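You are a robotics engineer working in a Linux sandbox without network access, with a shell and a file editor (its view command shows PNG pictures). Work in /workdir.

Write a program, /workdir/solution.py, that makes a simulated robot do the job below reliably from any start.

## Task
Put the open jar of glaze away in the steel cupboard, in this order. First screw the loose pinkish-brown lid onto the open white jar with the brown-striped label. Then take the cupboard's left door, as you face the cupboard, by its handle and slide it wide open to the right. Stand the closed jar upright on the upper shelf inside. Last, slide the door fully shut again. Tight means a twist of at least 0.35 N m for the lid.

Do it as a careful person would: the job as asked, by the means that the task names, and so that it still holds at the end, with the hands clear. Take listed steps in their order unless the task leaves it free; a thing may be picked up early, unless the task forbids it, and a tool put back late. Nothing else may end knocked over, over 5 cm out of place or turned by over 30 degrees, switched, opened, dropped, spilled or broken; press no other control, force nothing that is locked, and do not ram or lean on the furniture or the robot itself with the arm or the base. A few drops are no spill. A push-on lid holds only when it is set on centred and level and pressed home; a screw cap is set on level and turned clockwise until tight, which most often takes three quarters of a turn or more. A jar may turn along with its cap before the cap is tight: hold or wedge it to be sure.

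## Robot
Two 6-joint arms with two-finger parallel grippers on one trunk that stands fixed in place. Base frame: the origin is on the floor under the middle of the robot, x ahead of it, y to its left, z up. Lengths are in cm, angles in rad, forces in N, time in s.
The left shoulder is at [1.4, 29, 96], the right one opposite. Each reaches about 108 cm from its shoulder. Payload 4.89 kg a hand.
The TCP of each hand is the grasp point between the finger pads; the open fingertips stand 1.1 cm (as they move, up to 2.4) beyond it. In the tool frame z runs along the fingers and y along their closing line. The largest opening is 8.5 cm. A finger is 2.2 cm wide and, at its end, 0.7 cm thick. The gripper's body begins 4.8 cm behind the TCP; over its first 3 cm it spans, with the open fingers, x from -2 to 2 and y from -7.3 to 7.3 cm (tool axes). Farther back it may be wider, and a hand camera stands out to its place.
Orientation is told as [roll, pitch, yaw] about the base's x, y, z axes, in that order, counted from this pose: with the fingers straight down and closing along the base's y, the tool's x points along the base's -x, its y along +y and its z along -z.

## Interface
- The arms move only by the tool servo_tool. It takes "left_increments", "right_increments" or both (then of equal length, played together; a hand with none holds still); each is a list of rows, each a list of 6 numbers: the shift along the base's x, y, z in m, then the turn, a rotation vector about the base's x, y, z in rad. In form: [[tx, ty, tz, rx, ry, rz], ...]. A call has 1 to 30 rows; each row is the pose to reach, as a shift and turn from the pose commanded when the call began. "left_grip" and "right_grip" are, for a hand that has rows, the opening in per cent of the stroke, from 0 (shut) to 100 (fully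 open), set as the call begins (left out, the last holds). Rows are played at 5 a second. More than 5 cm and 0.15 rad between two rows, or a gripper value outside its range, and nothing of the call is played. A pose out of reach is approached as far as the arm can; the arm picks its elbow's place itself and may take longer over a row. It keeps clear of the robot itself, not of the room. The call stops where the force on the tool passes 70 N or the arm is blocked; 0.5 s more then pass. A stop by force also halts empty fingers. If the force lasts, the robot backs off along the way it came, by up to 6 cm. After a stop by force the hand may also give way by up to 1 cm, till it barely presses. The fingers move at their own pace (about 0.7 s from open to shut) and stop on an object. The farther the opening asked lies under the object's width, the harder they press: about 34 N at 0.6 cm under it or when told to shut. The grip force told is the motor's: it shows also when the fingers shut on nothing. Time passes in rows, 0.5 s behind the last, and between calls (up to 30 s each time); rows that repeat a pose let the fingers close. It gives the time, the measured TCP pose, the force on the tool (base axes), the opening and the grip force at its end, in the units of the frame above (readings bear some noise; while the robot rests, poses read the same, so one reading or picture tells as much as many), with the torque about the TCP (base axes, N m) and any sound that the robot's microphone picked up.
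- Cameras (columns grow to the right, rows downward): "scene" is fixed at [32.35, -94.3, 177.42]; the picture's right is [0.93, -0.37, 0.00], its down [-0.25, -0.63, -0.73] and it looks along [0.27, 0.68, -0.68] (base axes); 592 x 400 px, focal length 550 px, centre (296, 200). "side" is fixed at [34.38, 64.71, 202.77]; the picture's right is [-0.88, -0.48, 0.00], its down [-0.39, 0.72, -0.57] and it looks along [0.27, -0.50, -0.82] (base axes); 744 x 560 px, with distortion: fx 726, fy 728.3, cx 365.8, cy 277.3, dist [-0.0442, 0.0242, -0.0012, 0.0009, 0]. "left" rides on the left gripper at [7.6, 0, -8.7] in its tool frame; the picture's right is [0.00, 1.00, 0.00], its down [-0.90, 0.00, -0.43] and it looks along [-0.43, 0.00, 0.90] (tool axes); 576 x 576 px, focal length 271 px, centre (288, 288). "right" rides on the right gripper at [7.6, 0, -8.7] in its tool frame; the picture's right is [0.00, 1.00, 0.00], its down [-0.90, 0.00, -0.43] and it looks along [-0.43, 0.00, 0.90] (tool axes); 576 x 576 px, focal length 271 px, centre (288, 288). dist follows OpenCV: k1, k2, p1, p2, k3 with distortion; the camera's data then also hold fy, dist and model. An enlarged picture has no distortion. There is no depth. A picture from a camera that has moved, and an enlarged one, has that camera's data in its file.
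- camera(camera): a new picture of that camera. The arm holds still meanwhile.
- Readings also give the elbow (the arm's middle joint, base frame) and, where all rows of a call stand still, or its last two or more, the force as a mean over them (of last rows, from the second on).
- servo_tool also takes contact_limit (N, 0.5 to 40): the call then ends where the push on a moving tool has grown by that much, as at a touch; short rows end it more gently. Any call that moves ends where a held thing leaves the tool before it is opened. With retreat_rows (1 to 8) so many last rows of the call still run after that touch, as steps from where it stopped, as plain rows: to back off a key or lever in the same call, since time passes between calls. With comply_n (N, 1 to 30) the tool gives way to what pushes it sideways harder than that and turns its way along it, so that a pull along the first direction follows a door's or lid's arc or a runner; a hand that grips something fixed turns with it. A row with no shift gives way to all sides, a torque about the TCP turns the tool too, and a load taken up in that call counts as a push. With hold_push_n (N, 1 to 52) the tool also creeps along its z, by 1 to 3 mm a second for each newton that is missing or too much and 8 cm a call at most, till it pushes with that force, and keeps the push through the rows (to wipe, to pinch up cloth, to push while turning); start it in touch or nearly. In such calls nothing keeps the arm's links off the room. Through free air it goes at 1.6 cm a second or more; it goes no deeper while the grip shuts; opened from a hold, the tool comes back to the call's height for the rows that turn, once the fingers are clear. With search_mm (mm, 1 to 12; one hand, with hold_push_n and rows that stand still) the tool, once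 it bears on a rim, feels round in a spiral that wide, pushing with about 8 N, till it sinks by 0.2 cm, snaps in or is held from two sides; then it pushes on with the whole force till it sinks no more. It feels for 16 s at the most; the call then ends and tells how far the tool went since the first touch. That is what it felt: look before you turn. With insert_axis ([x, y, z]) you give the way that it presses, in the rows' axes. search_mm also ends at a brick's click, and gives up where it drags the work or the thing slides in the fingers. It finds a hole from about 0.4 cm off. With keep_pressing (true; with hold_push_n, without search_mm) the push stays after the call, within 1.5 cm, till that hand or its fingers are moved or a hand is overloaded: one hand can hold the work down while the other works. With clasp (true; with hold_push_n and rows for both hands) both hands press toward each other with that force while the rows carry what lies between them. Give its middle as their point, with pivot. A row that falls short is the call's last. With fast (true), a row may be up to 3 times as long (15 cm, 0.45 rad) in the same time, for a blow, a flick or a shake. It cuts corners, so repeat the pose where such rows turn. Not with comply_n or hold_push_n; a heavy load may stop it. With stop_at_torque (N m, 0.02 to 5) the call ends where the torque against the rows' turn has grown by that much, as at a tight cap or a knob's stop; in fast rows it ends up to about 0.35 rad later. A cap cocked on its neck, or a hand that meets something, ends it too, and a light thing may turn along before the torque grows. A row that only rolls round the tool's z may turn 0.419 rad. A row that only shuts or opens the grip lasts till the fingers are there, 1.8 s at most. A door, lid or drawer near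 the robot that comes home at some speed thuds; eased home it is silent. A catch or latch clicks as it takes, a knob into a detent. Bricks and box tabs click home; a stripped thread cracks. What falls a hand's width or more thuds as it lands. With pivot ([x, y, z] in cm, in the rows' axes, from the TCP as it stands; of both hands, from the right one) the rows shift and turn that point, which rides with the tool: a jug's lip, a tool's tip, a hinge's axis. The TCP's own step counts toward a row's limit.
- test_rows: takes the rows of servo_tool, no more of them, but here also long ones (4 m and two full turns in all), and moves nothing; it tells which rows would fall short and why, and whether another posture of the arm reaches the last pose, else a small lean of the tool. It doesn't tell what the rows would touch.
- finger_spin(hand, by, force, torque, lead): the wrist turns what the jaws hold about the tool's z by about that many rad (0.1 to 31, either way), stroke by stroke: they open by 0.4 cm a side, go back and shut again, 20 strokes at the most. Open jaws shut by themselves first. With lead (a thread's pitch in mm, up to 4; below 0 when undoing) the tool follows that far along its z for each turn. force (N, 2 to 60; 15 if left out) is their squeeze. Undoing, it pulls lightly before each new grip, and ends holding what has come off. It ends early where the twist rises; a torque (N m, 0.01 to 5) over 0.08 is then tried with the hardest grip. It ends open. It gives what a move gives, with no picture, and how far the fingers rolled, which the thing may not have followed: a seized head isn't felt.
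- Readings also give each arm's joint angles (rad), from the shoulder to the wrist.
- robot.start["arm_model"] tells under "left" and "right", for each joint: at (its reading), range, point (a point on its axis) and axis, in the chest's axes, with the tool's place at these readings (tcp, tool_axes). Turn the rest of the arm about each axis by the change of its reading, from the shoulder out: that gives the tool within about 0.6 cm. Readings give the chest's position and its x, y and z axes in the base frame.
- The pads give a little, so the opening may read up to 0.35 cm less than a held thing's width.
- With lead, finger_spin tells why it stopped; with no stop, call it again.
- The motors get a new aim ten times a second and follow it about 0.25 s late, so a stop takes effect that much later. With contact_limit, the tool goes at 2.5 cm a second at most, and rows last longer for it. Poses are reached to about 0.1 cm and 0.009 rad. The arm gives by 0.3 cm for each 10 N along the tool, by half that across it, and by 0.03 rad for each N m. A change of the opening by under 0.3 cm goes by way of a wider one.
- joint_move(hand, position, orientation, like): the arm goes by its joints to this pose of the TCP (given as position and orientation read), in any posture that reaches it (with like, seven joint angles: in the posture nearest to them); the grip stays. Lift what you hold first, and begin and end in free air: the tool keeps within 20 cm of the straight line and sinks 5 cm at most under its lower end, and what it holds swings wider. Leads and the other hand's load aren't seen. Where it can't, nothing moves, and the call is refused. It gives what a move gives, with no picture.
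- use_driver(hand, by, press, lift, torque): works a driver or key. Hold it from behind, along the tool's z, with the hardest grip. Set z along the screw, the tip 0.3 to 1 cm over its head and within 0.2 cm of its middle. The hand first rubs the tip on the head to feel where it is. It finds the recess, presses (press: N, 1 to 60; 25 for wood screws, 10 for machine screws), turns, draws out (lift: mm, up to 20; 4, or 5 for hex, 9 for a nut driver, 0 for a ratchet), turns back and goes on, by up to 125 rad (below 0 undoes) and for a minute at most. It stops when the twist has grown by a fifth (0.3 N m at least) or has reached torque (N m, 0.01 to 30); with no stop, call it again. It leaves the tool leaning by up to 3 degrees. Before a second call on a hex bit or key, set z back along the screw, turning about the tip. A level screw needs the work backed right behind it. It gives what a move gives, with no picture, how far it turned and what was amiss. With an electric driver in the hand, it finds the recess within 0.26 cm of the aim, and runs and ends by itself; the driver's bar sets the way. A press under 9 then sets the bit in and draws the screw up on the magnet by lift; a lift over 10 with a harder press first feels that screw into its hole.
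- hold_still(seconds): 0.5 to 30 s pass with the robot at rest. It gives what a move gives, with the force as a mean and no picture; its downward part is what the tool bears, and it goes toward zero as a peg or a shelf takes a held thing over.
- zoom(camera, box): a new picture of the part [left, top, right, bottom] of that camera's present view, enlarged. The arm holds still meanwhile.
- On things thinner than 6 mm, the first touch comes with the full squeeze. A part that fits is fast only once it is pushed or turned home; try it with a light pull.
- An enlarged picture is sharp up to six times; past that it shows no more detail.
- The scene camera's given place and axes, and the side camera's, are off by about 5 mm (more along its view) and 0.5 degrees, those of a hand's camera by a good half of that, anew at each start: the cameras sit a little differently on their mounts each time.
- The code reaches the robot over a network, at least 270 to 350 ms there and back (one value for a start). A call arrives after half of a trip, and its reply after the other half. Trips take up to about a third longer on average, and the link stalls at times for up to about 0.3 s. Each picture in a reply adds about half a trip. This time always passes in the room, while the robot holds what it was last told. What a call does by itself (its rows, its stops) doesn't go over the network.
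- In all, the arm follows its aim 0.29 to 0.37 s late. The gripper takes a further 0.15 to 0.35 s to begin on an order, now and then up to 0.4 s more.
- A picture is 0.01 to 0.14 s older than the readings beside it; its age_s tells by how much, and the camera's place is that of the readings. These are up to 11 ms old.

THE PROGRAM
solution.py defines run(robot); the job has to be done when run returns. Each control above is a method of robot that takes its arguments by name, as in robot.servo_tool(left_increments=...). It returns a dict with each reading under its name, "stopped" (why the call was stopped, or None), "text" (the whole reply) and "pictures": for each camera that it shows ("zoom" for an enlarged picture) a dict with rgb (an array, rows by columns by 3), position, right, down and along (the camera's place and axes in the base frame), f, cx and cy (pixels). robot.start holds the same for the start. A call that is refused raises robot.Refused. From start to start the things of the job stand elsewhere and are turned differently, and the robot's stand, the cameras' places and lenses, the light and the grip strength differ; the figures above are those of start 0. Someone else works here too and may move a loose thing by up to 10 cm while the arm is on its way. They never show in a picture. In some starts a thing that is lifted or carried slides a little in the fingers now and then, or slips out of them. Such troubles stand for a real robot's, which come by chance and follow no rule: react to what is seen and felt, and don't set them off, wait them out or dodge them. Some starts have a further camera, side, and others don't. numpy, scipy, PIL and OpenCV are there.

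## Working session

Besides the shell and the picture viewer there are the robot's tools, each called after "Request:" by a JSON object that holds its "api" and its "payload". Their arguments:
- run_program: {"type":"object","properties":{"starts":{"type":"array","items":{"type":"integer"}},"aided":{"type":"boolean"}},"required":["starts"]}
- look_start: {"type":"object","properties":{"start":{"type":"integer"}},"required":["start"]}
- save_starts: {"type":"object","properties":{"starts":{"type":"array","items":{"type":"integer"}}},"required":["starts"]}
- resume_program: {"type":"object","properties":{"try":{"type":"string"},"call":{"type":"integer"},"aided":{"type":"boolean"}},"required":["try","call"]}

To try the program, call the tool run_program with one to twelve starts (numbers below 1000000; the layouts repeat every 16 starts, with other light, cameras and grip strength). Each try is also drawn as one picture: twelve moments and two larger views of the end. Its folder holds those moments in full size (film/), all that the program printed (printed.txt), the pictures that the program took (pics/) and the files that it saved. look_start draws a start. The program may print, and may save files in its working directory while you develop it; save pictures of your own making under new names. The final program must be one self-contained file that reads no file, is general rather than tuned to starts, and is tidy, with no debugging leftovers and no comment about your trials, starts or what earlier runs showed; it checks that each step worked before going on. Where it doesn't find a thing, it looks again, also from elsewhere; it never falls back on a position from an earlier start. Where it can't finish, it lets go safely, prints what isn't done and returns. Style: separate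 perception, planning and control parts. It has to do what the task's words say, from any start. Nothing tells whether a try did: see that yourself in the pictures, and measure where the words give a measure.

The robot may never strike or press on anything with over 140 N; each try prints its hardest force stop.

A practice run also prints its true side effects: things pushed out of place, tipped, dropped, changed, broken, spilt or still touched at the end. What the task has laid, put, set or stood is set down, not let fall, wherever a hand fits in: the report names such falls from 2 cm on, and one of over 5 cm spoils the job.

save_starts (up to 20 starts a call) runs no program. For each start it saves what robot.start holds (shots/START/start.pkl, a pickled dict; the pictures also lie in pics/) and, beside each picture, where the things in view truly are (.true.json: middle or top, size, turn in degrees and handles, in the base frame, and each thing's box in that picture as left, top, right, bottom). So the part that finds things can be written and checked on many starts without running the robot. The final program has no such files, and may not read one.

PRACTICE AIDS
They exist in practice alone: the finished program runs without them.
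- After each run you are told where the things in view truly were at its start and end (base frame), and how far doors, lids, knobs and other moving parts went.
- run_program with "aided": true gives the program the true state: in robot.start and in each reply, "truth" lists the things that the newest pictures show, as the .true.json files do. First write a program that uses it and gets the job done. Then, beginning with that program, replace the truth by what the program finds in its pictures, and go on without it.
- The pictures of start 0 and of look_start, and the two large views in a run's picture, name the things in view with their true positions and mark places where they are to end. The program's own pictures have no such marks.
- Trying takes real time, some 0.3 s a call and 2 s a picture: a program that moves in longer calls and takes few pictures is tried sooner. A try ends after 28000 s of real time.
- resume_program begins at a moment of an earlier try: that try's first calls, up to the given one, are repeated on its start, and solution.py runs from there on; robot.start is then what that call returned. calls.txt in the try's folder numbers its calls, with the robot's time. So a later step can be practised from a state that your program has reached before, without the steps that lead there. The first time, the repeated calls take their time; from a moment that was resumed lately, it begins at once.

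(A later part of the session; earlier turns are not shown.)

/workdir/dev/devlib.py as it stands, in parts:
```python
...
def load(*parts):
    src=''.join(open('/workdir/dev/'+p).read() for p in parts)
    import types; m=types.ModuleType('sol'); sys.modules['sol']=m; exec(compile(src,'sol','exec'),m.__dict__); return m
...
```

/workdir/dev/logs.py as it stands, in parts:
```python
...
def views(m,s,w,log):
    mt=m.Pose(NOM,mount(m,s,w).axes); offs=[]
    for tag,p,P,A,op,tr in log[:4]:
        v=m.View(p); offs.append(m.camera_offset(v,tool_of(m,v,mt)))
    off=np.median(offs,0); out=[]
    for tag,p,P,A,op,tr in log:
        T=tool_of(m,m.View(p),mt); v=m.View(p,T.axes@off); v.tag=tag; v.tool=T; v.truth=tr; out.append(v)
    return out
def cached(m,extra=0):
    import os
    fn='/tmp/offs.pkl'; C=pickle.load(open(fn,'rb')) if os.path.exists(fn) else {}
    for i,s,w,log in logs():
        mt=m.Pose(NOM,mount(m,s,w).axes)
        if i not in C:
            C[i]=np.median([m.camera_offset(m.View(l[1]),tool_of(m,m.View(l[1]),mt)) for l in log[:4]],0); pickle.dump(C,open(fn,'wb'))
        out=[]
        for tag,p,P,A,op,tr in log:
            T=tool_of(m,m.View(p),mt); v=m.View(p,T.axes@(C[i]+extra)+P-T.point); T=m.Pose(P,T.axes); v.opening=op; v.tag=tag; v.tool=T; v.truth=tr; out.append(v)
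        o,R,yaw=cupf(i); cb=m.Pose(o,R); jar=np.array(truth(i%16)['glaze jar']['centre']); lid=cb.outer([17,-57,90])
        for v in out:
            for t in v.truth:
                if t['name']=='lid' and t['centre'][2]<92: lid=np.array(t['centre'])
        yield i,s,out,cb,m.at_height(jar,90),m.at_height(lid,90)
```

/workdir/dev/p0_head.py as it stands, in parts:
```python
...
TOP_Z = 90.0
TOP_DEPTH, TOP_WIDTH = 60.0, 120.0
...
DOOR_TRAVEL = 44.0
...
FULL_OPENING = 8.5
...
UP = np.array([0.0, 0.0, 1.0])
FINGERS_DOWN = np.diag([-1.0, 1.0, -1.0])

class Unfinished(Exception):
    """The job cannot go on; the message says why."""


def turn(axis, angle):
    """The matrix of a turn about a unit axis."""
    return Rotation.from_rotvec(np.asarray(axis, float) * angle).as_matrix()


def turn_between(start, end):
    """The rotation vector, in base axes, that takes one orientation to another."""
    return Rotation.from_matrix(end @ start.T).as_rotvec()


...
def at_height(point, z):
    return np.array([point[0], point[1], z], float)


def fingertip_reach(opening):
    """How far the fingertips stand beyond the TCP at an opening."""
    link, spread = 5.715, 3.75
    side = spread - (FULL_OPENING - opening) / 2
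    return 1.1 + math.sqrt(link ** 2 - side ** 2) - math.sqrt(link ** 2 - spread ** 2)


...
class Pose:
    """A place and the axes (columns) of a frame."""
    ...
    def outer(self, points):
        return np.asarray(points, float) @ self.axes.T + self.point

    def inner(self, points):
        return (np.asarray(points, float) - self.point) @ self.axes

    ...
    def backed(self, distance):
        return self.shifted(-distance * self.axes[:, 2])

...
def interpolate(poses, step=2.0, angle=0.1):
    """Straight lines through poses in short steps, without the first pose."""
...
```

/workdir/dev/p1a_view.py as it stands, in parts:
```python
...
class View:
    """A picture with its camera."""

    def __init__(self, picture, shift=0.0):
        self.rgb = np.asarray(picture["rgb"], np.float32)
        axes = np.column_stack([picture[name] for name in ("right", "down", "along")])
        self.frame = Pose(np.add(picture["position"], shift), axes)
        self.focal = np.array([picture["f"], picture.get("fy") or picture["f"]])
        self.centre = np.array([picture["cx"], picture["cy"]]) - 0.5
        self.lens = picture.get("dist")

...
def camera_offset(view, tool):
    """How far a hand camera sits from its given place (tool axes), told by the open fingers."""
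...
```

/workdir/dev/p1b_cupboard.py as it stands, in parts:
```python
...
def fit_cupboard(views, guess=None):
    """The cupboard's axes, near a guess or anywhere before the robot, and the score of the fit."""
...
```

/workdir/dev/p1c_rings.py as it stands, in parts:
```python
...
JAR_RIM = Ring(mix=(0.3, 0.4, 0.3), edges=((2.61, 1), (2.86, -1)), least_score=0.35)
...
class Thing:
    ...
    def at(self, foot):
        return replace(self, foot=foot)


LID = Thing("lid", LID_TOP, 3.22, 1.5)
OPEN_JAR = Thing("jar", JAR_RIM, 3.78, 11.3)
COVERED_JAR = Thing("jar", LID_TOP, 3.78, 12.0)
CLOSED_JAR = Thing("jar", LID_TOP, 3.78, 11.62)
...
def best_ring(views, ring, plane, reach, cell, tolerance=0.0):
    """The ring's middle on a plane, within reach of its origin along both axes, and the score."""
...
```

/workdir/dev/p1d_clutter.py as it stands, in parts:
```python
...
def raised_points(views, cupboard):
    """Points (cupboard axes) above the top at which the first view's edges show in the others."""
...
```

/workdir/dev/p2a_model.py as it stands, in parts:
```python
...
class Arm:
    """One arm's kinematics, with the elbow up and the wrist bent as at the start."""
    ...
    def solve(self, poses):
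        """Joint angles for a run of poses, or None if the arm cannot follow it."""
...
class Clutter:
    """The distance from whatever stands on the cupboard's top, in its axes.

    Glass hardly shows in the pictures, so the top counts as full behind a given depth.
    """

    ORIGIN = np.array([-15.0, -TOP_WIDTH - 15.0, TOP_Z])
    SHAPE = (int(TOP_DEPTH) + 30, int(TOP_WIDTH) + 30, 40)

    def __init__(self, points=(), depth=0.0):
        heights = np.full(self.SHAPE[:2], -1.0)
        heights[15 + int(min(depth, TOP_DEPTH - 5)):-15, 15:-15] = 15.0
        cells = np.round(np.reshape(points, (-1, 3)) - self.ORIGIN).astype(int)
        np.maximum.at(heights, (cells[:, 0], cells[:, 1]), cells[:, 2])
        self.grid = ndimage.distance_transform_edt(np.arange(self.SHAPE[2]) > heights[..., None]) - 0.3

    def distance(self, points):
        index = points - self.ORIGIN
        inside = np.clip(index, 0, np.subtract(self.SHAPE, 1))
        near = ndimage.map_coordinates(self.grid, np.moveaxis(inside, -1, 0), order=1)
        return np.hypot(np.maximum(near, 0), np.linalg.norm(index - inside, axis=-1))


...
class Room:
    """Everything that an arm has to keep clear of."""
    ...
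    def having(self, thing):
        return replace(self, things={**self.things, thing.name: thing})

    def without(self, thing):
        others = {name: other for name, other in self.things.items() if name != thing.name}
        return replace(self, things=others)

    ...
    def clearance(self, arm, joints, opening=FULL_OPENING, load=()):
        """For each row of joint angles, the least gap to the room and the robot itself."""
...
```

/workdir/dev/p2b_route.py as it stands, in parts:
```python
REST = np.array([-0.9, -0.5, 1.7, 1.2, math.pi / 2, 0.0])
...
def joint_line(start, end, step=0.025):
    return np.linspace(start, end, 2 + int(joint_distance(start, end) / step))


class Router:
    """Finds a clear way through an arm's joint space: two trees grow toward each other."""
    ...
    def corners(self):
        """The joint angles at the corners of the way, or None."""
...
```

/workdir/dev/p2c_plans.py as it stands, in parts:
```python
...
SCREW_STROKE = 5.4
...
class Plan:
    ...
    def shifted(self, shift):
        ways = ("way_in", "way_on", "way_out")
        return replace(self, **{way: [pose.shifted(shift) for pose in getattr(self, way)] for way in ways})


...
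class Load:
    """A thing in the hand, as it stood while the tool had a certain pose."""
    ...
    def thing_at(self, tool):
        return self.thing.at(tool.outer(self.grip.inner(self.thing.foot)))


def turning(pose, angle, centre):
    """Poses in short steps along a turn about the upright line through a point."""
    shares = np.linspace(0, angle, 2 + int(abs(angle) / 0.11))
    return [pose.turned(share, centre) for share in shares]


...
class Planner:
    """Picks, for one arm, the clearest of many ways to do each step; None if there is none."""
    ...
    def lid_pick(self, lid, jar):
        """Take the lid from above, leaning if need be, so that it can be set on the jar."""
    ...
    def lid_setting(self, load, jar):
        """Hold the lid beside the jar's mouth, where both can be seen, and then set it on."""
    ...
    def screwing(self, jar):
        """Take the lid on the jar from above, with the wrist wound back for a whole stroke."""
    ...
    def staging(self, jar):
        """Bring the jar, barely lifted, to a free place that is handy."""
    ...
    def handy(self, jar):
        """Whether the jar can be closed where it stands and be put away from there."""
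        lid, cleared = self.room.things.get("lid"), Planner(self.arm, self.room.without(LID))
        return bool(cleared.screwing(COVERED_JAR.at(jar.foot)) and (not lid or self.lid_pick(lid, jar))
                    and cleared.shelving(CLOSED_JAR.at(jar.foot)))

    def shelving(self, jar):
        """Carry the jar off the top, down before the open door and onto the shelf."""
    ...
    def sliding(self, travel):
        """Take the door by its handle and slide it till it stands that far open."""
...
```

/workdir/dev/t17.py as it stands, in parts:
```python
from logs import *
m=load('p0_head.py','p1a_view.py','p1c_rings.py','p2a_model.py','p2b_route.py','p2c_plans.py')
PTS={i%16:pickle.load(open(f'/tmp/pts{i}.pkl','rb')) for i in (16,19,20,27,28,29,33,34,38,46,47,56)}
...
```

```bash
cd /workdir/dev; cat > p1e_eye.py <<'E'


class Eye:
    """A hand camera, whose place on the hand is corrected by the look of the fingers."""

    def __init__(self, hand):
        self.hand = hand
        camera = View(hand.body.readings["pictures"][hand.name]).frame
        self.tool_axes = camera.axes.T @ hand.pose.axes
        self.mount = hand.pose.inner(camera.point)

    def shot(self):
        """A new picture with the pose of the tool."""
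        picture = self.hand.body.picture(self.hand.name)
        return picture, Pose(self.hand.pose.point, View(picture).frame.axes @ self.tool_axes)

    def view(self, shot=None):
        picture, tool = shot or self.shot()
        return View(picture, tool.outer(self.mount))

    def calibrate(self, shots):
        offsets = [camera_offset(self.view(shot), shot[1]) for shot in shots]
        self.mount = self.mount + np.median(offsets, axis=0)


def find_near(view, thing, reach=13.0):
    """The thing as it stands within reach of where it was, or None."""
    rough, _ = best_ring([view], thing.ring, Pose(thing.top, np.eye(3)), (reach, reach), 0.1)
    top, score = best_ring([view], thing.ring, Pose(rough, np.eye(3)), (0.5, 0.5), 0.05)
    return thing.at(top - thing.height * UP) if score >= thing.ring.least_score else None


def find_on_top(views, thing, cupboard):
    """The thing as it stands anywhere on the cupboard's top, or None."""
    reach = np.array([TOP_DEPTH, TOP_WIDTH]) / 2
    middle = Pose(cupboard.outer((reach[0], -reach[1], TOP_Z + thing.height)), cupboard.axes)
    top, score = best_ring(views, thing.ring, middle, reach, 0.12, 0.12)
    return thing.at(at_height(top, TOP_Z)) if score >= 0.9 * thing.ring.least_score else None


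def find_clutter(views, cupboard, things):
    """The points of everything on the top but these things, and the depth that the work needs."""
    points = raised_points(views, cupboard)
    feet = cupboard.inner([thing.foot for thing in things])
    for thing, foot in zip(things, feet):
        points = points[np.linalg.norm((points - foot)[:, :2], axis=1) > 1.5 * thing.radius]
    return points, max(feet[:, 0].max(), 18.0) + 14.0
E
python3 - <<'E'
s=open('p1a_view.py').read()
s=s.replace("def __init__(self, picture, shift=0.0):","def __init__(self, picture, place=None):").replace('Pose(np.add(picture["position"], shift), axes)','Pose(np.array(picture["position"] if place is None else place), axes)')
open('p1a_view.py','w').write(s)
s=open('logs.py').read()
s=s.replace("v=m.View(p,T.axes@off)","v=m.View(p,p['position']+T.axes@off)").replace("v=m.View(p,T.axes@(C[i]+extra)+P-T.point)","v=m.View(p,p['position']+T.axes@(C[i]+extra)+P-T.point)")
open('logs.py','w').write(s)
s=open('p0_head.py').read()
s=s.replace('''class Unfinished(Exception):
    """The job cannot go on; the message says why."""
''','''class Setback(Exception):
    """A step has not worked; the message says what was seen or felt."""


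def expect(condition, message):
    """Pass on what was checked, or raise a setback if it is missing or false."""
    if not condition:
        raise Setback(message)
    return condition
''')
open('p0_head.py','w').write(s)
E
cat > p3_control.py <<'E'


# ----------------------------------------------------------------------------
# Control: paths become robot calls
# ----------------------------------------------------------------------------

class Body:
    """The link to the robot and its latest readings."""

    def __init__(self, robot):
        self.robot = robot
        self.readings = dict(robot.start)

    def call(self, control, **arguments):
        try:
            reply = getattr(self.robot, control)(**arguments)
        except self.robot.Refused as refusal:
            raise Setback(f"the robot refused a call: {refusal}") from refusal
        self.readings.update(reply)
        return reply

    def picture(self, camera):
        return self.call("camera", camera=camera)["pictures"][camera]


class Hand:
    """Moves one arm and reads its senses."""

    ROWS, ROW_TURN = 28, 0.11
    TOUCHED, TWISTED = "force on the tool changed", "torque"

    def __init__(self, body, name):
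        self.body, self.name = body, name
        self.arm = Arm(name, body.robot.start)

    def _reading(self, name):
        return np.array(self.body.readings[f"{self.name}_{name}"], float)

    @property
    def pose(self):
        axes = Rotation.from_euler("xyz", self._reading("orientation")).as_matrix() @ FINGERS_DOWN
        return Pose(self._reading("position"), axes)

    @property
    def joints(self):
        return np.delete(self._reading("joint angles"), 2)

    @property
    def force(self):
        return self._reading("wrist_force")

    @property
    def torque(self):
        return self._reading("wrist_torque")

    @property
    def opening(self):
        return float(self._reading("width"))

    def play(self, poses, opening=None, awaited=None, **options):
        """Take the tool through poses, one a row; tell whether the awaited stop came."""
        if opening is not None:
            options[f"{self.name}_grip"] = 100 * min(opening / FULL_OPENING, 1.0)
        origin, poses = self.pose, [*poses, poses[-1]]
        for first in range(0, len(poses), self.ROWS):
            part = poses[first:first + self.ROWS]
            options[f"{self.name}_increments"] = [
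                [*((pose.point - origin.point) / 100).tolist(),
                 *turn_between(origin.axes, pose.axes).tolist()] for pose in part]
            stopped = self.body.call("servo_tool", **options)["stopped"]
            if stopped:
                return expect(awaited and awaited in stopped, stopped)
            origin = part[-1]
        return False

    def glide(self, poses, step=2.5, **options):
        """Move in straight lines through poses, by a step in each row."""
        return self.play(interpolate([self.pose, *poses], step, self.ROW_TURN), **options)

    def feel(self, pose, step=0.5, limit=5.0):
        """Move slowly toward a pose; tell whether something was touched."""
        return self.glide([pose], step, awaited=self.TOUCHED, contact_limit=limit)

    def set_opening(self, opening):
        self.play([self.pose] * 5, opening=opening)

    def follow(self, corners):
        """Move along straight lines in joint space."""
        joints = np.concatenate([joint_line(*pair, 0.004) for pair in zip(corners, corners[1:])])
        poses = self.arm.poses(joints)
        points = np.array([pose.point for pose in poses])
        axes = Rotation.from_matrix([pose.axes for pose in poses])
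        shares = np.max([np.linalg.norm(np.diff(points, axis=0), axis=1) / 3.5,
                         (axes[1:] * axes[:-1].inv()).magnitude() / 0.1,
                         np.abs(np.diff(joints, axis=0)).max(axis=1) / 0.14], axis=0)
        rows = np.searchsorted(np.cumsum(shares), np.arange(1, shares.sum()))
        self.play(interpolate([self.pose, poses[0]]) + [poses[row] for row in rows] + poses[-1:])

    def twist(self, angle, centre, torque, **options):
        """Turn about an upright line; tell whether the torque against it grew by that much."""
        poses = turning(self.pose, angle, centre)
        return self.play(poses[:1] * 3 + poses, awaited=self.TWISTED, stop_at_torque=torque, **options)

    def press(self, force):
        """Go down or up, in touch with something, till the push on it is about that force."""
        for _ in range(5):
            missing = force - self.force[2]
            if abs(missing) > 2.0:
                self.glide([self.pose.shifted(-0.028 * missing * UP)], 0.25)
E
cat > p4_job.py <<'E'


# ----------------------------------------------------------------------------
# The job: the steps, their checks and the way back from a setback
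# ----------------------------------------------------------------------------

GRIP_WIDTHS = {"lid": 6.44, "jar": 7.52, "handle": 1.12}
SEATING_PUSH, SEATING_TORQUE = 22.0, 0.13
HOLDING_PUSH, TIGHT_TORQUE = 60.0, 0.45


class Job:
    """Does the steps in their order with the arm that is nearer to the work."""

    TRIES = 5

    def __init__(self, robot):
        self.body = Body(robot)
        self.hands = [Hand(self.body, name) for name in ("left", "right")]
        self.hand = self.eye = self.room = self.load = None
        self.opening = FULL_OPENING
        self.way_back = []
        self.surveys = 0

    @property
    def planner(self):
        return Planner(self.hand.arm, self.room)

    @property
    def jar(self):
        return self.room.things["jar"]

    def run(self):
        steps = {"find the cupboard": self.find_cupboard,
                 "screw the lid on tight": self.close_jar,
                 "slide the door open": self.open_door,
                 "stand the jar on the shelf": self.shelve_jar,
                 "slide the door shut": self.shut_door}
        for name, step in list(steps.items()):
            if not self.attempt(name, step):
                self.give_up()
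                print("Not done:", ", ".join(steps))
                return
            del steps[name]
        print("The jar is closed and put away, and the door is shut.")

    def attempt(self, name, step):
        for tries in range(self.TRIES):
            try:
                if tries:
                    self.recover()
                step(again=tries > 0)
                return True
            except Setback as setback:
                print(f"Could not {name}: {setback}.")
        return False

    # Looking

    def find_cupboard(self, again):
        pictures = dict(self.body.robot.start["pictures"])
        if again:
            for hand in self.hands:
                hand.glide([Pose(hand.pose.point, turn((0, 1, 0), -0.2) @ hand.pose.axes)])
            pictures = {camera: self.body.picture(camera) for camera in pictures}
        cupboard, score = fit_cupboard([View(picture) for picture in pictures.values()])
        expect(score > 0.2, "its edges do not show in the pictures")
        work = cupboard.outer((0, -TOP_WIDTH / 3, TOP_Z))
        worker, idle = sorted(self.hands, key=lambda hand: np.linalg.norm(hand.arm.base - work))
        room = Room(cupboard, Clutter(), parked=worker.arm.balls(worker.joints, FULL_OPENING))
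        way = Router(room, idle.arm, idle.joints, REST, FULL_OPENING).corners()
        idle.follow(expect(way, "the idle arm has no clear way to its rest"))
        self.room = replace(room, parked=idle.arm.balls(idle.joints, FULL_OPENING))
        self.hand, self.eye = worker, Eye(worker)

    def survey(self):
        """Look over the top from four places, which differ from one survey to the next."""
        v = (-45.0, -55.0, -35.0, -70.0)[self.surveys % 4]
        plan = expect(self.planner.survey(v), "no place to look at the top from")
        self.travel(plan)
        shots = [self.eye.shot()]
        for pose in plan.way_in[1:]:
            self.hand.glide([pose], 3.5)
            shots.append(self.eye.shot())
        if not self.surveys:
            self.eye.calibrate(shots)
        views = [self.eye.view(shots[index]) for index in (1, 0, 2, 3)]
        if not self.surveys:
            self.room = replace(self.room, cupboard=fit_cupboard(views, self.room.cupboard)[0])
        self.surveys += 1
        cupboard = self.room.cupboard
        jar = None if self.load else find_on_top(views, CLOSED_JAR, cupboard)
        things = [jar or expect(find_on_top(views, OPEN_JAR, cupboard), "the jar is not in sight")]
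        if not jar and not self.load:
            things.append(expect(find_on_top(views, LID, cupboard), "the lid is not in sight"))
        self.room = replace(self.room, things={thing.name: thing for thing in things},
                            clutter=Clutter(*find_clutter(views, cupboard, things)))

    def look_at(self, thing):
        """Find a thing again from close by and give its shift since it was last seen."""
        seen = expect(find_near(self.eye.view(), thing), f"the {thing.name} is not where it was")
        self.room = self.room.having(seen)
        return seen.foot - thing.foot

    # Moving and handling

    def travel(self, plan):
        """Go through free air to where a plan begins."""
        hand, balls = self.hand, self.load.balls if self.load else ()
        way = Router(self.room, hand.arm, hand.joints, plan.joints, hand.opening, balls).corners()
        hand.follow(expect(way, "the arm has no clear way"))
        if not self.load and abs(hand.opening - plan.opening) > 0.3:
            hand.set_opening(plan.opening)
        self.opening = plan.opening

    def approach(self, name, make_plan):
        """Go in to the grip of a thing, looking at it on the way; plan anew if it has moved."""
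        for _ in range(3):
            plan = expect(make_plan(), f"the arm cannot get at the {name}")
            self.travel(plan)
            for number in range(len(plan.way_in) - 1):
                self.hand.glide([plan.way_in[number]], 2.0)
                shift = self.look_at(self.room.things[name])
                if np.linalg.norm(shift) > 0.9:
                    self.hand.glide(plan.way_in[number::-1], 2.0)
                    break
                plan = plan.shifted(shift)
            else:
                self.hand.glide([plan.way_in[-2]])
                expect(not self.hand.feel(plan.grip), f"the hand met something on its way to the {name}")
                return plan
        raise Setback(f"the {name} keeps moving")

    def grip(self, name):
        self.hand.set_opening(0.0)
        expect(self.holds(name), f"the fingers shut to {self.hand.opening} cm, not on the {name}")

    def holds(self, name):
        return abs(self.hand.opening - GRIP_WIDTHS[name]) < 0.4

    def release(self):
        self.hand.set_opening(self.opening)
        if self.load:
            self.room = self.room.having(self.load.thing_at(self.hand.pose))
        self.load, self.way_back = None, []

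    def take(self, name, make_plan):
        plan = self.approach(name, make_plan)
        self.grip(name)
        self.load, self.way_back = Load(self.room.things[name], plan.grip), [plan.grip]
        self.room = self.room.without(self.load.thing)
        return plan

    def carry(self, poses, step):
        for pose in poses:
            self.hand.glide([pose], step)
            self.way_back.append(pose)
            name = self.load.thing.name
            expect(self.holds(name), f"the {name} has left the fingers")

    def set_down(self, pose):
        """Lower the load till it is borne; tell how far over the planned pose that is."""
        touched = self.hand.feel(pose.shifted(0.5 * UP), limit=3.0)
        touched = touched or self.hand.feel(pose.shifted(-1.0 * UP), 0.15, 3.0)
        expect(touched, f"nothing bears the {self.load.thing.name}")
        return self.hand.pose.point[2] - pose.point[2]

    def move_jar(self, make_plan, step):
        """Take the jar, stand it at the end of the plan's way and see that it stands there."""
        plan = self.take("jar", make_plan)
        self.carry(plan.way_on[:-1], step)
        expect(self.set_down(plan.way_on[-1]) < 2.5, "the jar met something over its place")
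        jar = self.load.thing_at(plan.way_on[-1])
        self.release()
        self.hand.glide(plan.way_out[:1], 1.5)
        self.look_at(jar)
        self.hand.glide(plan.way_out)

    # The lid

    def close_jar(self, again):
        self.survey()
        if self.load and not self.planner.lid_setting(self.load, self.jar):
            self.put_back()
        if not self.load:
            self.make_jar_handy()
        if self.jar.ring is JAR_RIM:
            self.set_lid_on()
            self.make_jar_handy()
        self.screw_lid_down()
        self.tighten_lid()

    def make_jar_handy(self):
        if not self.planner.handy(self.jar):
            self.move_jar(lambda: self.planner.staging(self.jar), 1.2)

    def set_lid_on(self):
        if not self.load:
            plan = self.take("lid", lambda: self.planner.lid_pick(self.room.things["lid"], self.jar))
            self.carry(plan.way_on, 2.0)
        for _ in range(3):
            plan = expect(self.planner.lid_setting(self.load, self.jar), "the lid cannot get to the jar")
            self.travel(plan)
            shift = self.look_at(self.jar)
            if np.linalg.norm(shift) < 0.9:
                break
        above, seat = plan.shifted(shift).way_on
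        self.hand.glide([above], 1.5)
        height = self.set_down(seat)
        expect(abs(height) < 0.4, f"the lid came to rest {height:.1f} cm over its seat")
        self.release()
        self.room = self.room.without(LID).having(COVERED_JAR.at(self.jar.foot))
        self.hand.glide(plan.shifted(shift).way_out)

    def screw_lid_down(self):
        """Turn the lid, stroke by stroke and pushing it down, till it takes the jar along."""
        for _ in range(3):
            self.approach("jar", lambda: self.planner.screwing(self.jar))
            self.grip("lid")
            seated = self.hand.twist(-SCREW_STROKE, self.jar.foot, SEATING_TORQUE, hold_push_n=SEATING_PUSH)
            self.hand.play([self.hand.pose] * 5, hold_push_n=2.0)
            self.release()
            self.hand.glide([self.hand.pose.backed(4.0)])
            if seated:
                self.room = self.room.having(CLOSED_JAR.at(self.jar.foot))
                return
        raise Setback("the lid turns without getting tight")

    def tighten_lid(self):
        """Turn the lid with the fingertips on its top, so that the push holds the jar."""
        hand = self.hand
        self.look_at(self.jar)
        touch = Pose(self.jar.top + fingertip_reach(4.0) * UP, turn(UP, hand.pose.heading + 1.0) @ FINGERS_DOWN)
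        hand.glide([touch.backed(1.5)], opening=4.0)
        expect(hand.feel(touch.backed(-0.6), 0.15, 4.0), "the fingertips do not meet the lid")
        height = hand.pose.point[2] - touch.point[2]
        hand.press(HOLDING_PUSH)
        tight = False
        for _ in range(4):
            tight = tight or hand.twist(-0.2, self.jar.foot, 1.0) or hand.torque[2] >= TIGHT_TORQUE
        torque = hand.torque[2]
        hand.press(0.0)
        hand.glide([touch.backed(3.0)])
        expect(tight, f"the twist only rose to {torque} N m")
        expect(height < 0.25, f"the lid stands {height:.1f} cm too high")

    # The cupboard

    def slide_door(self, travel):
        """Slide the door by its handle till it stops, which should be at that travel."""
        hand, along = self.hand, -self.room.cupboard.axes[:, 1]
        plan = expect(self.planner.sliding(travel), "the arm cannot get at the door's handle")
        self.travel(plan)
        expect(not hand.feel(plan.grip), "the hand met something on its way to the handle")
        self.grip("handle")
        start, end, door = hand.pose, plan.way_on[-1], self.room.door
        onward = along * (1 if travel else -1)
        try:
            hand.glide([end.shifted(-2.5 * onward)], 2.0)
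            stopped = hand.feel(end.shifted(2.0 * onward), 0.25, 8.0)
        finally:
            self.room = replace(self.room, door=door + (hand.pose.point - start.point) @ along)
        expect(self.holds("handle"), "the handle has left the fingers")
        expect(stopped and abs(self.room.door - travel) < 1.0, f"the door stands {self.room.door:.1f} cm open")
        self.release()
        hand.glide([hand.pose.shifted(plan.way_out[0].point - end.point)])

    def open_door(self, again):
        self.slide_door(DOOR_TRAVEL)

    def shut_door(self, again):
        self.slide_door(0.0)

    def shelve_jar(self, again):
        if again:
            self.survey()
        self.make_jar_handy()
        self.move_jar(lambda: self.planner.shelving(self.jar), 2.0)

    # Setbacks

    def put_back(self):
        """Take the load back along its way and set it down where it stood."""
        first, *later = self.way_back
        self.hand.glide([*later[::-1], first.shifted(UP)], 1.5)
        self.set_down(first)
        self.release()
        self.back_off()

    def back_off(self):
        """Draw the hand back along its fingers if that gets it into the clear."""
        hand = self.hand
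        poses = [hand.pose.backed(distance) for distance in (0.0, 4.0, 8.0)]
        solved = [hand.arm.solve([pose]) for pose in poses]
        gaps = [-math.inf if joints is None else self.room.clearance(hand.arm, joints, hand.opening)[0]
                for joints in solved]
        hand.glide([poses[np.argmax(np.minimum(gaps, Router.MARGIN))]], 1.5)

    def recover(self):
        """Get the hand free and into the clear; only a lid that is held well stays in it."""
        if self.hand is None:
            return
        if not (self.load and self.holds(self.load.thing.name)):
            self.load = None
            self.release()
        elif self.load.thing.name == "jar":
            self.put_back()
        self.back_off()

    def give_up(self):
        try:
            self.recover()
            if self.load:
                self.put_back()
        except Setback as setback:
            print(f"Could not let go: {setback}.")


def run(robot):
    Job(robot).run()
E
cat > p9_debug.py <<'E'


# ---- development logging
import pickle, traceback, time as _time
LOG=[]
_call=Body.call
def _logged(self,control,**a):
    who='/'.join(f.name for f in traceback.extract_stack()[:-1] if f.name not in ('run','attempt','<module>','_logged','call','play','glide','picture','shot','view','_run','main','<lambda>'))
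    t=_time.time(); r=_call(self,control,**a); n=JOB.hand.name if JOB.hand else 'right'; R=self.readings
    e=dict(n=len(LOG)+1,control=control,who=who,time=R['time'],opts={k:v for k,v in a.items() if 'incre' not in k},rows=len(a.get(n+'_increments',())),stopped=r.get('stopped'),
           P=R[n+'_position'],O=R[n+'_orientation'],F=R[n+'_wrist_force'],T=R[n+'_wrist_torque'],w=R[n+'_width'],g=R[n+'_gripper_force'],q=R[n+'_joint angles'],truth=r.get('truth'),
           notes=[l for l in r.get('text','').split('\n') if l and not l.startswith(('left','right','chest','time','stopped'))],pics=list(r.get('pictures',{})),real=_time.time()-t)
    if JOB.room:
        e['things']={k:(v.height,v.foot) for k,v in JOB.room.things.items()}; e['cup']=(JOB.room.cupboard.point,JOB.room.cupboard.axes); e['door']=JOB.room.door
        e['load']=JOB.load and (JOB.load.thing.name,JOB.load.thing.height,JOB.load.thing.foot,JOB.load.grip.point,JOB.load.grip.axes)
    if control=='camera' and JOB.eye:
        p=dict(r['pictures'][a['camera']]); p['rgb']=cv2.imencode('.png',np.asarray(p['rgb']))[1]; e['pic']=p; e['eye']=(JOB.eye.mount,JOB.eye.tool_axes)
    LOG.append(e); return r
Body.call=_logged
if EXTRA_LOOKS:
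    _carry=Job.carry
    def _c(self,poses,step):
        self.eye.shot()
        for p in poses:
            _carry(self,[p],step); self.eye.shot()
    Job.carry=_c
def run(robot):
    global JOB
    JOB=Job(robot)
    try: JOB.run()
    finally: pickle.dump((robot.start.get('truth'),JOB.hand and JOB.hand.name,LOG),open('log.pkl','wb'))
E
cat > build.sh <<'E'
#!/bin/bash
cd /workdir/dev
cat p0_head.py p1a_view.py p1b_cupboard.py p1c_rings.py p1d_clutter.py p1e_eye.py p2a_model.py p2b_route.py p2c_plans.py p3_control.py p4_job.py > ../solution.py
if [ "$1" = debug ]; then echo "EXTRA_LOOKS=${2:-0}" >> ../solution.py; cat p9_debug.py >> ../solution.py; [ -n "$3" ] && cat $3 >> ../solution.py; fi
python3 -c "import ast;ast.parse(open('/workdir/solution.py').read())"; wc -l ../solution.py
E
cat > show.py <<'E'
import sys,pickle,glob,numpy as np
def loadlog(d):
    return pickle.load(open(glob.glob(f'/workdir/runs/{d}*/log.pkl')[0] if '/' not in d else d+'/log.pkl','rb'))
def line(e):
    tr=' '.join(f"{t['name'][:9]}{t['centre']}y{t.get('yaw')}t{t.get('tilt')}" if 'door' not in t['name'] else f"door{t['now']}" for t in e['truth'] or [] if t['name'] in('lid','glaze jar') or 'left glaze' in t['name'])
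    who='/'.join(e['who'].split('/')[-4:])
    if e['control']=='camera': return f"{e['n']} cam {who} {tr} | "+' '.join(f"{k}{np.round(v[1],2)}" for k,v in e.get('things',{}).items())
    return f"{e['n']} {e['time']} {who} r{e['rows']} {e['opts'] or ''} P{e['P']} F{e['F']} T{e['T']} w{e['w']} {(e['stopped'] or '')[:110]} {[n[:90] for n in e['notes'] if not n.startswith('truth')] or ''}"
if __name__=='__main__':
    t0,w,L=loadlog(sys.argv[1]); a,b=(int(sys.argv[2]),int(sys.argv[3])) if len(sys.argv)>3 else (0,9999)
    for e in L:
        if a<=e['n']<=b: print(line(e))
E
chmod +x build.sh; ./build.sh debug 1
```

```text
1387 ../solution.py
```

Request:
{"api": "run_program", "payload": {"starts": [5], "aided": true}}

```text
start 5: the program crashed; ended at 6 s after 1 calls; force stops 0; side effects: none; picture: runs/011_start5/film.png
truly, at the start (base frame, cm): glaze jar middle [74.0, -16.0, 95.6], turned -13.0 degrees; left glaze cupboard sliding door middle [74.2, -3.4, 52.8], slid to 0.0 (shut 0.0, open 44.0)
truly, at the end (base frame, cm): glaze jar middle [74.0, -16.0, 95.6], turned -13.0 degrees; left glaze cupboard sliding door middle [74.2, -3.4, 52.8], slid to 0.0 (shut 0.0, open 44.0)
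truly, parts that move: left glaze cupboard sliding door slides from 0 (shut) to 440 (open) mm: 0 at the start, 0 to 0 on the way, 0 at the end
Traceback (most recent call last):
  File "solution.py", line 1386, in run
    try: JOB.run()
         ~~~~~~~^^
  File "solution.py", line 1075, in run
    if not self.attempt(name, step):
           ~~~~~~~~~~~~^^^^^^^^^^^^
  File "solution.py", line 1087, in attempt
    step(again=tries > 0)
    ~~~~^^^^^^^^^^^^^^^^^
  File "solution.py", line 1109, in find_cupboard
    self.hand, self.eye = worker, Eye(worker)
                                  ~~~^^^^^^^^
  File "solution.py", line 403, in __init__
    camera = View(hand.body.readings["pictures"][hand.name]).frame
                  ~~~~~~~~~~~~~~~~~~~~~~~~~~~~~~^^^^^^^^^^^
KeyError: 'right'
```

```bash
cd /workdir/dev; python3 - <<'E'
s=open('p1e_eye.py').read()
s=s.replace('View(hand.body.readings["pictures"][hand.name])','View(hand.body.robot.start["pictures"][hand.name])')
open('p1e_eye.py','w').write(s)
s=open('p4_job.py').read()
s=s.replace('''        self.hand = self.eye = self.room''','''        self.eyes = {hand: Eye(hand) for hand in self.hands}
        self.hand = self.eye = self.room''').replace("worker, Eye(worker)","worker, self.eyes[worker]")
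open('p4_job.py','w').write(s)
E
./build.sh debug 1
```

```text
1388 ../solution.py
```

Request:
{"api": "run_program", "payload": {"starts": [5], "aided": true}}

```text
start 5: the program ran to its end; ended at 226 s after 105 calls; force stops 0; side effects: none; picture: runs/012_start5/film.png
truly, at the start (base frame, cm): glaze jar middle [74.0, -16.0, 95.6], turned -13.0 degrees; left glaze cupboard sliding door middle [74.2, -3.4, 52.8], slid to 0.0 (shut 0.0, open 44.0)
truly, at the end (base frame, cm): glaze jar middle [73.9, -16.2, 95.6], turned -20.0 degrees; left glaze cupboard sliding door middle [74.2, -3.4, 52.8], slid to 0.0 (shut 0.0, open 44.0); lid middle [73.9, -16.2, 100.9], turned -75.0 degrees; lid middle [103.0, -18.6, 100.9], turned -90.0 degrees; kiln wash jar middle [103.0, -18.6, 95.6], turned -90.0 degrees; rinsing bowl middle [86.0, 12.0, 93.6], turned 180.0 degrees; measuring jug middle [113.0, -0.6, 97.2], turned -120.0 degrees
truly, parts that move: left glaze cupboard sliding door slides from 0 (shut) to 440 (open) mm: 0 at the start, 0 to 0 on the way, 0 at the end
Could not screw the lid on tight: the jar is not where it was.
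Could not screw the lid on tight: the jar is not where it was.
solution.py:157: RuntimeWarning: divide by zero encountered in divide
  return self.frame.point + rays * (z - self.frame.point[2]) / rays[..., 2:]
solution.py:157: RuntimeWarning: invalid value encountered in divide
  return self.frame.point + rays * (z - self.frame.point[2]) / rays[..., 2:]
solution.py:95: RuntimeWarning: invalid value encountered in matmul
  return (np.asarray(points, float) - self.point) @ self.axes
Could not screw the lid on tight: the jar is not where it was.
Could not screw the lid on tight: the jar is not in sight.
Could not screw the lid on tight: the jar is not where it was.
Not done: screw the lid on tight, slide the door open, stand the jar on the shelf, slide the door shut
```

```bash
cd /workdir/dev; python3 show.py 012_start5 1 58 | cut -c1-330
```

```text
1 6.1 _run_module_as_main/_run_code/find_cupboard/follow r0  P[49.9, -25.53, 121.77] F[0.1, 0.3, 0.1] T[0.0, -0.01, 0.02] w8.52  
2 8.7 close_jar/survey/travel/follow r8  P[66.84, -29.72, 127.98] F[-0.4, -0.8, 0.1] T[0.0, 0.02, -0.01] w8.52  
3 cam _run_module_as_main/_run_code/close_jar/survey glaze jar[74.0, -16.0, 95.6]y-13.0t0 door0.0 lid[87.0, -27.0, 90.7]y180.0t0 | 
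4 11.3 _run_module_as_main/_run_code/close_jar/survey r6  P[66.78, -15.63, 129.02] F[0.2, -0.1, -0.7] T[-0.02, 0.04, 0.03] w8.52  
5 cam _run_module_as_main/_run_code/close_jar/survey glaze jar[74.0, -16.0, 95.6]y-13.0t0 door0.0 lid[87.0, -27.0, 90.7]y180.0t0 | 
6 14.1 _run_module_as_main/_run_code/close_jar/survey r6  P[65.73, -1.76, 126.87] F[0.4, -1.0, -0.5] T[0.01, 0.0, 0.01] w8.52  
7 cam _run_module_as_main/_run_code/close_jar/survey glaze jar[74.0, -16.0, 95.6]y-13.0t0 door0.0 | 
8 16.7 _run_module_as_main/_run_code/close_jar/survey r6  P[73.81, -12.76, 120.13] F[-0.5, 0.9, 0.3] T[0.0, 0.03, -0.02] w8.52  
9 cam _run_module_as_main/_run_code/close_jar/survey glaze jar[74.0, -16.0, 95.6]y-13.0t0 door0.0 lid[87.0, -27.0, 90.7]y180.0t0 lid[103.0, -18.6, 100.9]y-90.0t0 | 
10 29.1 take/approach/travel/follow r28  P[83.58, -24.99, 107.25] F[-0.6, -1.4, -0.8] T[-0.02, 0.0, 0.02] w8.52  
11 30.2 take/approach/travel/follow r1  P[83.57, -24.99, 107.25] F[-1.0, 0.3, -0.1] T[0.0, 0.0, 0.0] w8.52  
12 32.8 take/approach/travel/set_opening r6 {'right_grip': 92.35294117647058} P[83.58, -24.99, 107.25] F[-0.2, -0.7, 0.0] T[0.0, 0.05, 0.01] w7.91  
13 34.1 close_jar/set_lid_on/take/approach r2  P[83.54, -25.1, 107.22] F[0.3, -0.6, -0.1] T[0.0, 0.02, 0.01] w7.91  
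14 cam set_lid_on/take/approach/look_at glaze jar[74.0, -16.0, 95.6]y-13.0t0 door0.0 lid[87.0, -27.0, 90.7]y180.0t0 lid[103.0, -18.6, 100.9]y-90.0t0 | jar[ 73.99 -16.13  90.  ] lid[ 86.97 -27.05  90.  ]
15 37.0 close_jar/set_lid_on/take/approach r7  P[86.3, -26.4, 95.56] F[0.3, -0.4, -0.5] T[0.0, 0.01, 0.01] w7.91  
16 cam set_lid_on/take/approach/look_at glaze jar[74.0, -16.0, 95.6]y-13.0t0 door0.0 lid[87.0, -27.0, 90.7]y180.0t0 lid[103.0, -18.6, 100.9]y-90.0t0 | jar[ 73.99 -16.13  90.  ] lid[ 87.04 -26.89  90.  ]
17 38.9 close_jar/set_lid_on/take/approach r2  P[86.21, -26.46, 95.58] F[0.5, -0.3, 0.2] T[0.0, 0.04, 0.0] w7.91  
18 41.5 set_lid_on/take/approach/feel r8 {'contact_limit': 5.0} P[86.85, -26.91, 92.25] F[-0.1, 0.2, 0.8] T[-0.01, -0.03, -0.01] w7.91  
19 44.2 set_lid_on/take/grip/set_opening r6 {'right_grip': 0.0} P[86.88, -26.87, 92.25] F[0.5, 0.5, -0.2] T[-0.02, -0.03, 0.0] w6.4  
20 cam _run_code/close_jar/set_lid_on/_c glaze jar[74.0, -16.0, 95.6]y-13.0t0 door0.0 lid[87.1, -27.0, 90.8]y180.0t0 lid[103.0, -18.6, 100.9]y-90.0t0 | jar[ 73.99 -16.13  90.  ]
21 46.0 close_jar/set_lid_on/_c/carry r2  P[86.96, -26.91, 93.2] F[0.7, -0.5, 0.6] T[0.02, -0.02, 0.04] w6.4  
22 cam _run_code/close_jar/set_lid_on/_c glaze jar[74.0, -16.0, 95.6]y-13.0t0 door0.0 lid[87.1, -27.0, 91.7]y180.0t0 lid[103.0, -18.6, 100.9]y-90.0t0 | jar[ 73.99 -16.13  90.  ]
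23 49.3 close_jar/set_lid_on/_c/carry r9  P[83.54, -24.93, 107.14] F[-0.4, 0.7, 0.4] T[-0.02, -0.01, 0.03] w6.4  
24 cam _run_code/close_jar/set_lid_on/_c glaze jar[74.0, -16.0, 95.6]y-13.0t0 door0.0 lid[83.7, -25.0, 105.7]y180.0t1 lid[103.0, -18.6, 100.9]y-90.0t0 | jar[ 73.99 -16.13  90.  ]
25 52.4 close_jar/set_lid_on/travel/follow r8  P[69.42, -13.49, 107.31] F[-0.2, 0.4, -0.5] T[0.03, -0.06, 0.0] w6.4  
26 cam _run_code/close_jar/set_lid_on/look_at glaze jar[74.0, -16.0, 95.6]y-13.0t0 door0.0 lid[69.6, -13.6, 105.8]y180.0t0 lid[103.0, -18.6, 100.9]y-90.0t0 | jar[ 73.99 -16.13  90.  ]
27 54.9 _run_module_as_main/_run_code/close_jar/set_lid_on r5  P[73.86, -16.07, 105.21] F[1.0, -0.4, 0.3] T[-0.02, 0.01, 0.0] w6.4  
28 56.8 close_jar/set_lid_on/set_down/feel r5 {'contact_limit': 3.0} P[73.91, -15.99, 103.12] F[-0.2, 0.4, 0.6] T[0.01, -0.01, -0.01] w6.4  
29 58.7 close_jar/set_lid_on/set_down/feel r11 {'contact_limit': 3.0} P[73.91, -15.98, 102.69] F[-0.6, 0.6, 0.4] T[0.0, 0.0, -0.02] w6.4 stopped in row 5 (right hand): the force on the tool changed by as much as was asked; the commanded pose now l 
30 61.2 close_jar/set_lid_on/release/set_opening r6 {'right_grip': 92.35294117647058} P[73.91, -15.98, 102.69] F[0.2, 1.0, -0.1] T[0.0, 0.01, 0.04] w7.91  
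31 63.0 _run_module_as_main/_run_code/close_jar/set_lid_on r4  P[72.75, -15.34, 107.56] F[-0.6, 0.9, -0.4] T[-0.02, -0.03, -0.02] w7.9  
32 66.0 screw_lid_down/approach/travel/follow r6  P[74.0, -16.06, 106.53] F[-0.3, -0.5, -0.5] T[0.01, 0.02, -0.02] w7.88  
33 67.3 _run_code/close_jar/screw_lid_down/approach r2  P[74.0, -16.08, 106.54] F[0.4, 0.1, 0.5] T[0.05, 0.01, 0.0] w7.88  
34 cam close_jar/screw_lid_down/approach/look_at glaze jar[74.1, -16.1, 95.6]y-13.0t0 door0.0 lid[74.1, -16.1, 101.2]y180.0t0 lid[103.0, -18.6, 100.9]y-90.0t0 | jar[ 73.98 -16.05  90.  ]
35 70.0 _run_code/recover/release/set_opening r6 {'right_grip': 92.35294117647058} P[74.0, -16.08, 106.54] F[-0.3, 0.1, 0.8] T[-0.05, 0.03, 0.02] w7.88  
36 71.7 _run_module_as_main/_run_code/recover/back_off r4  P[74.05, -15.98, 110.55] F[0.6, 0.4, 0.3] T[0.01, 0.02, -0.01] w7.88  
37 78.3 close_jar/survey/travel/follow r28  P[67.67, -38.42, 127.39] F[0.1, 1.0, 0.8] T[0.04, 0.03, 0.01] w7.88  
38 79.9 close_jar/survey/travel/follow r3  P[66.96, -39.22, 128.02] F[0.4, 0.6, -0.2] T[0.0, 0.02, -0.02] w7.88  
39 82.2 close_jar/survey/travel/set_opening r6 {'right_grip': 100.0} P[67.03, -39.27, 128.04] F[0.8, -0.1, -0.1] T[0.04, 0.02, 0.01] w8.5  
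40 cam _run_module_as_main/_run_code/close_jar/survey glaze jar[74.1, -16.1, 95.6]y-13.0t0 door0.0 lid[74.1, -16.1, 101.2]y180.0t0 | jar[ 73.98 -16.05  90.  ]
41 84.9 _run_module_as_main/_run_code/close_jar/survey r6  P[66.98, -24.96, 129.0] F[0.6, -0.1, 0.2] T[-0.02, 0.02, 0.0] w8.5  
42 cam _run_module_as_main/_run_code/close_jar/survey glaze jar[74.1, -16.1, 95.6]y-13.0t0 door0.0 lid[74.1, -16.1, 101.2]y180.0t0 | jar[ 73.98 -16.05  90.  ]
43 87.5 _run_module_as_main/_run_code/close_jar/survey r6  P[66.13, -11.19, 126.97] F[0.0, 0.1, 1.0] T[0.01, 0.01, -0.01] w8.5  
44 cam _run_module_as_main/_run_code/close_jar/survey glaze jar[74.1, -16.1, 95.6]y-13.0t0 door0.0 lid[74.1, -16.1, 101.2]y180.0t0 | jar[ 73.98 -16.05  90.  ]
45 90.2 _run_module_as_main/_run_code/close_jar/survey r6  P[73.89, -22.19, 120.02] F[0.0, 0.3, -0.1] T[-0.04, 0.01, 0.0] w8.5  
46 cam _run_module_as_main/_run_code/close_jar/survey glaze jar[74.1, -16.1, 95.6]y-13.0t0 door0.0 lid[74.1, -16.1, 101.2]y180.0t0 lid[103.0, -18.6, 100.9]y-90.0t0 | jar[ 73.98 -16.05  90.  ]
47 101.0 screw_lid_down/approach/travel/follow r28  P[74.43, -16.4, 106.88] F[-0.3, -0.3, 0.4] T[-0.01, -0.02, -0.01] w8.5  
48 102.6 screw_lid_down/approach/travel/follow r3  P[74.35, -16.06, 106.14] F[0.4, 0.8, 0.5] T[0.0, 0.02, 0.02] w8.5  
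49 105.2 screw_lid_down/approach/travel/set_opening r6 {'right_grip': 92.35294117647058} P[74.34, -16.06, 106.16] F[0.2, 0.1, -0.7] T[0.03, -0.01, 0.0] w7.93  
50 106.5 _run_code/close_jar/screw_lid_down/approach r2  P[74.21, -16.05, 106.18] F[-1.1, -0.1, -0.5] T[-0.04, 0.0, 0.01] w7.87  
51 cam close_jar/screw_lid_down/approach/look_at glaze jar[74.1, -16.1, 95.6]y-13.0t0 door0.0 lid[74.1, -16.1, 101.2]y180.0t0 lid[103.0, -18.6, 100.9]y-90.0t0 | jar[ 74.24 -16.08  90.  ]
52 109.2 _run_code/recover/release/set_opening r6 {'right_grip': 92.35294117647058} P[74.21, -16.05, 106.18] F[0.2, -0.6, 0.2] T[0.02, 0.01, -0.01] w7.87  
53 110.9 _run_module_as_main/_run_code/recover/back_off r4  P[74.2, -16.06, 110.2] F[-0.6, -0.2, 0.4] T[0.0, 0.02, -0.03] w7.87  
54 117.5 close_jar/survey/travel/follow r28  P[67.56, -18.95, 127.15] F[-1.1, 0.0, -0.2] T[0.0, 0.0, 0.0] w7.87  
55 119.0 close_jar/survey/travel/follow r3  P[66.97, -19.11, 127.97] F[0.2, -0.9, 0.5] T[0.03, -0.03, 0.02] w7.94  
56 121.4 close_jar/survey/travel/set_opening r6 {'right_grip': 100.0} P[66.96, -19.12, 127.97] F[-0.8, 0.8, -0.5] T[0.03, 0.0, 0.02] w8.49  
57 cam _run_module_as_main/_run_code/close_jar/survey glaze jar[74.1, -16.1, 95.6]y-13.0t0 door0.0 lid[74.1, -16.1, 101.2]y180.0t0 lid[103.0, -18.6, 100.9]y-90.0t0 | jar[ 74.24 -16.08  90.  ]
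58 124.0 _run_module_as_main/_run_code/close_jar/survey r6  P[67.11, -5.16, 129.01] F[-0.3, 0.3, 1.2] T[0.03, -0.01, 0.0] w8.51  
```

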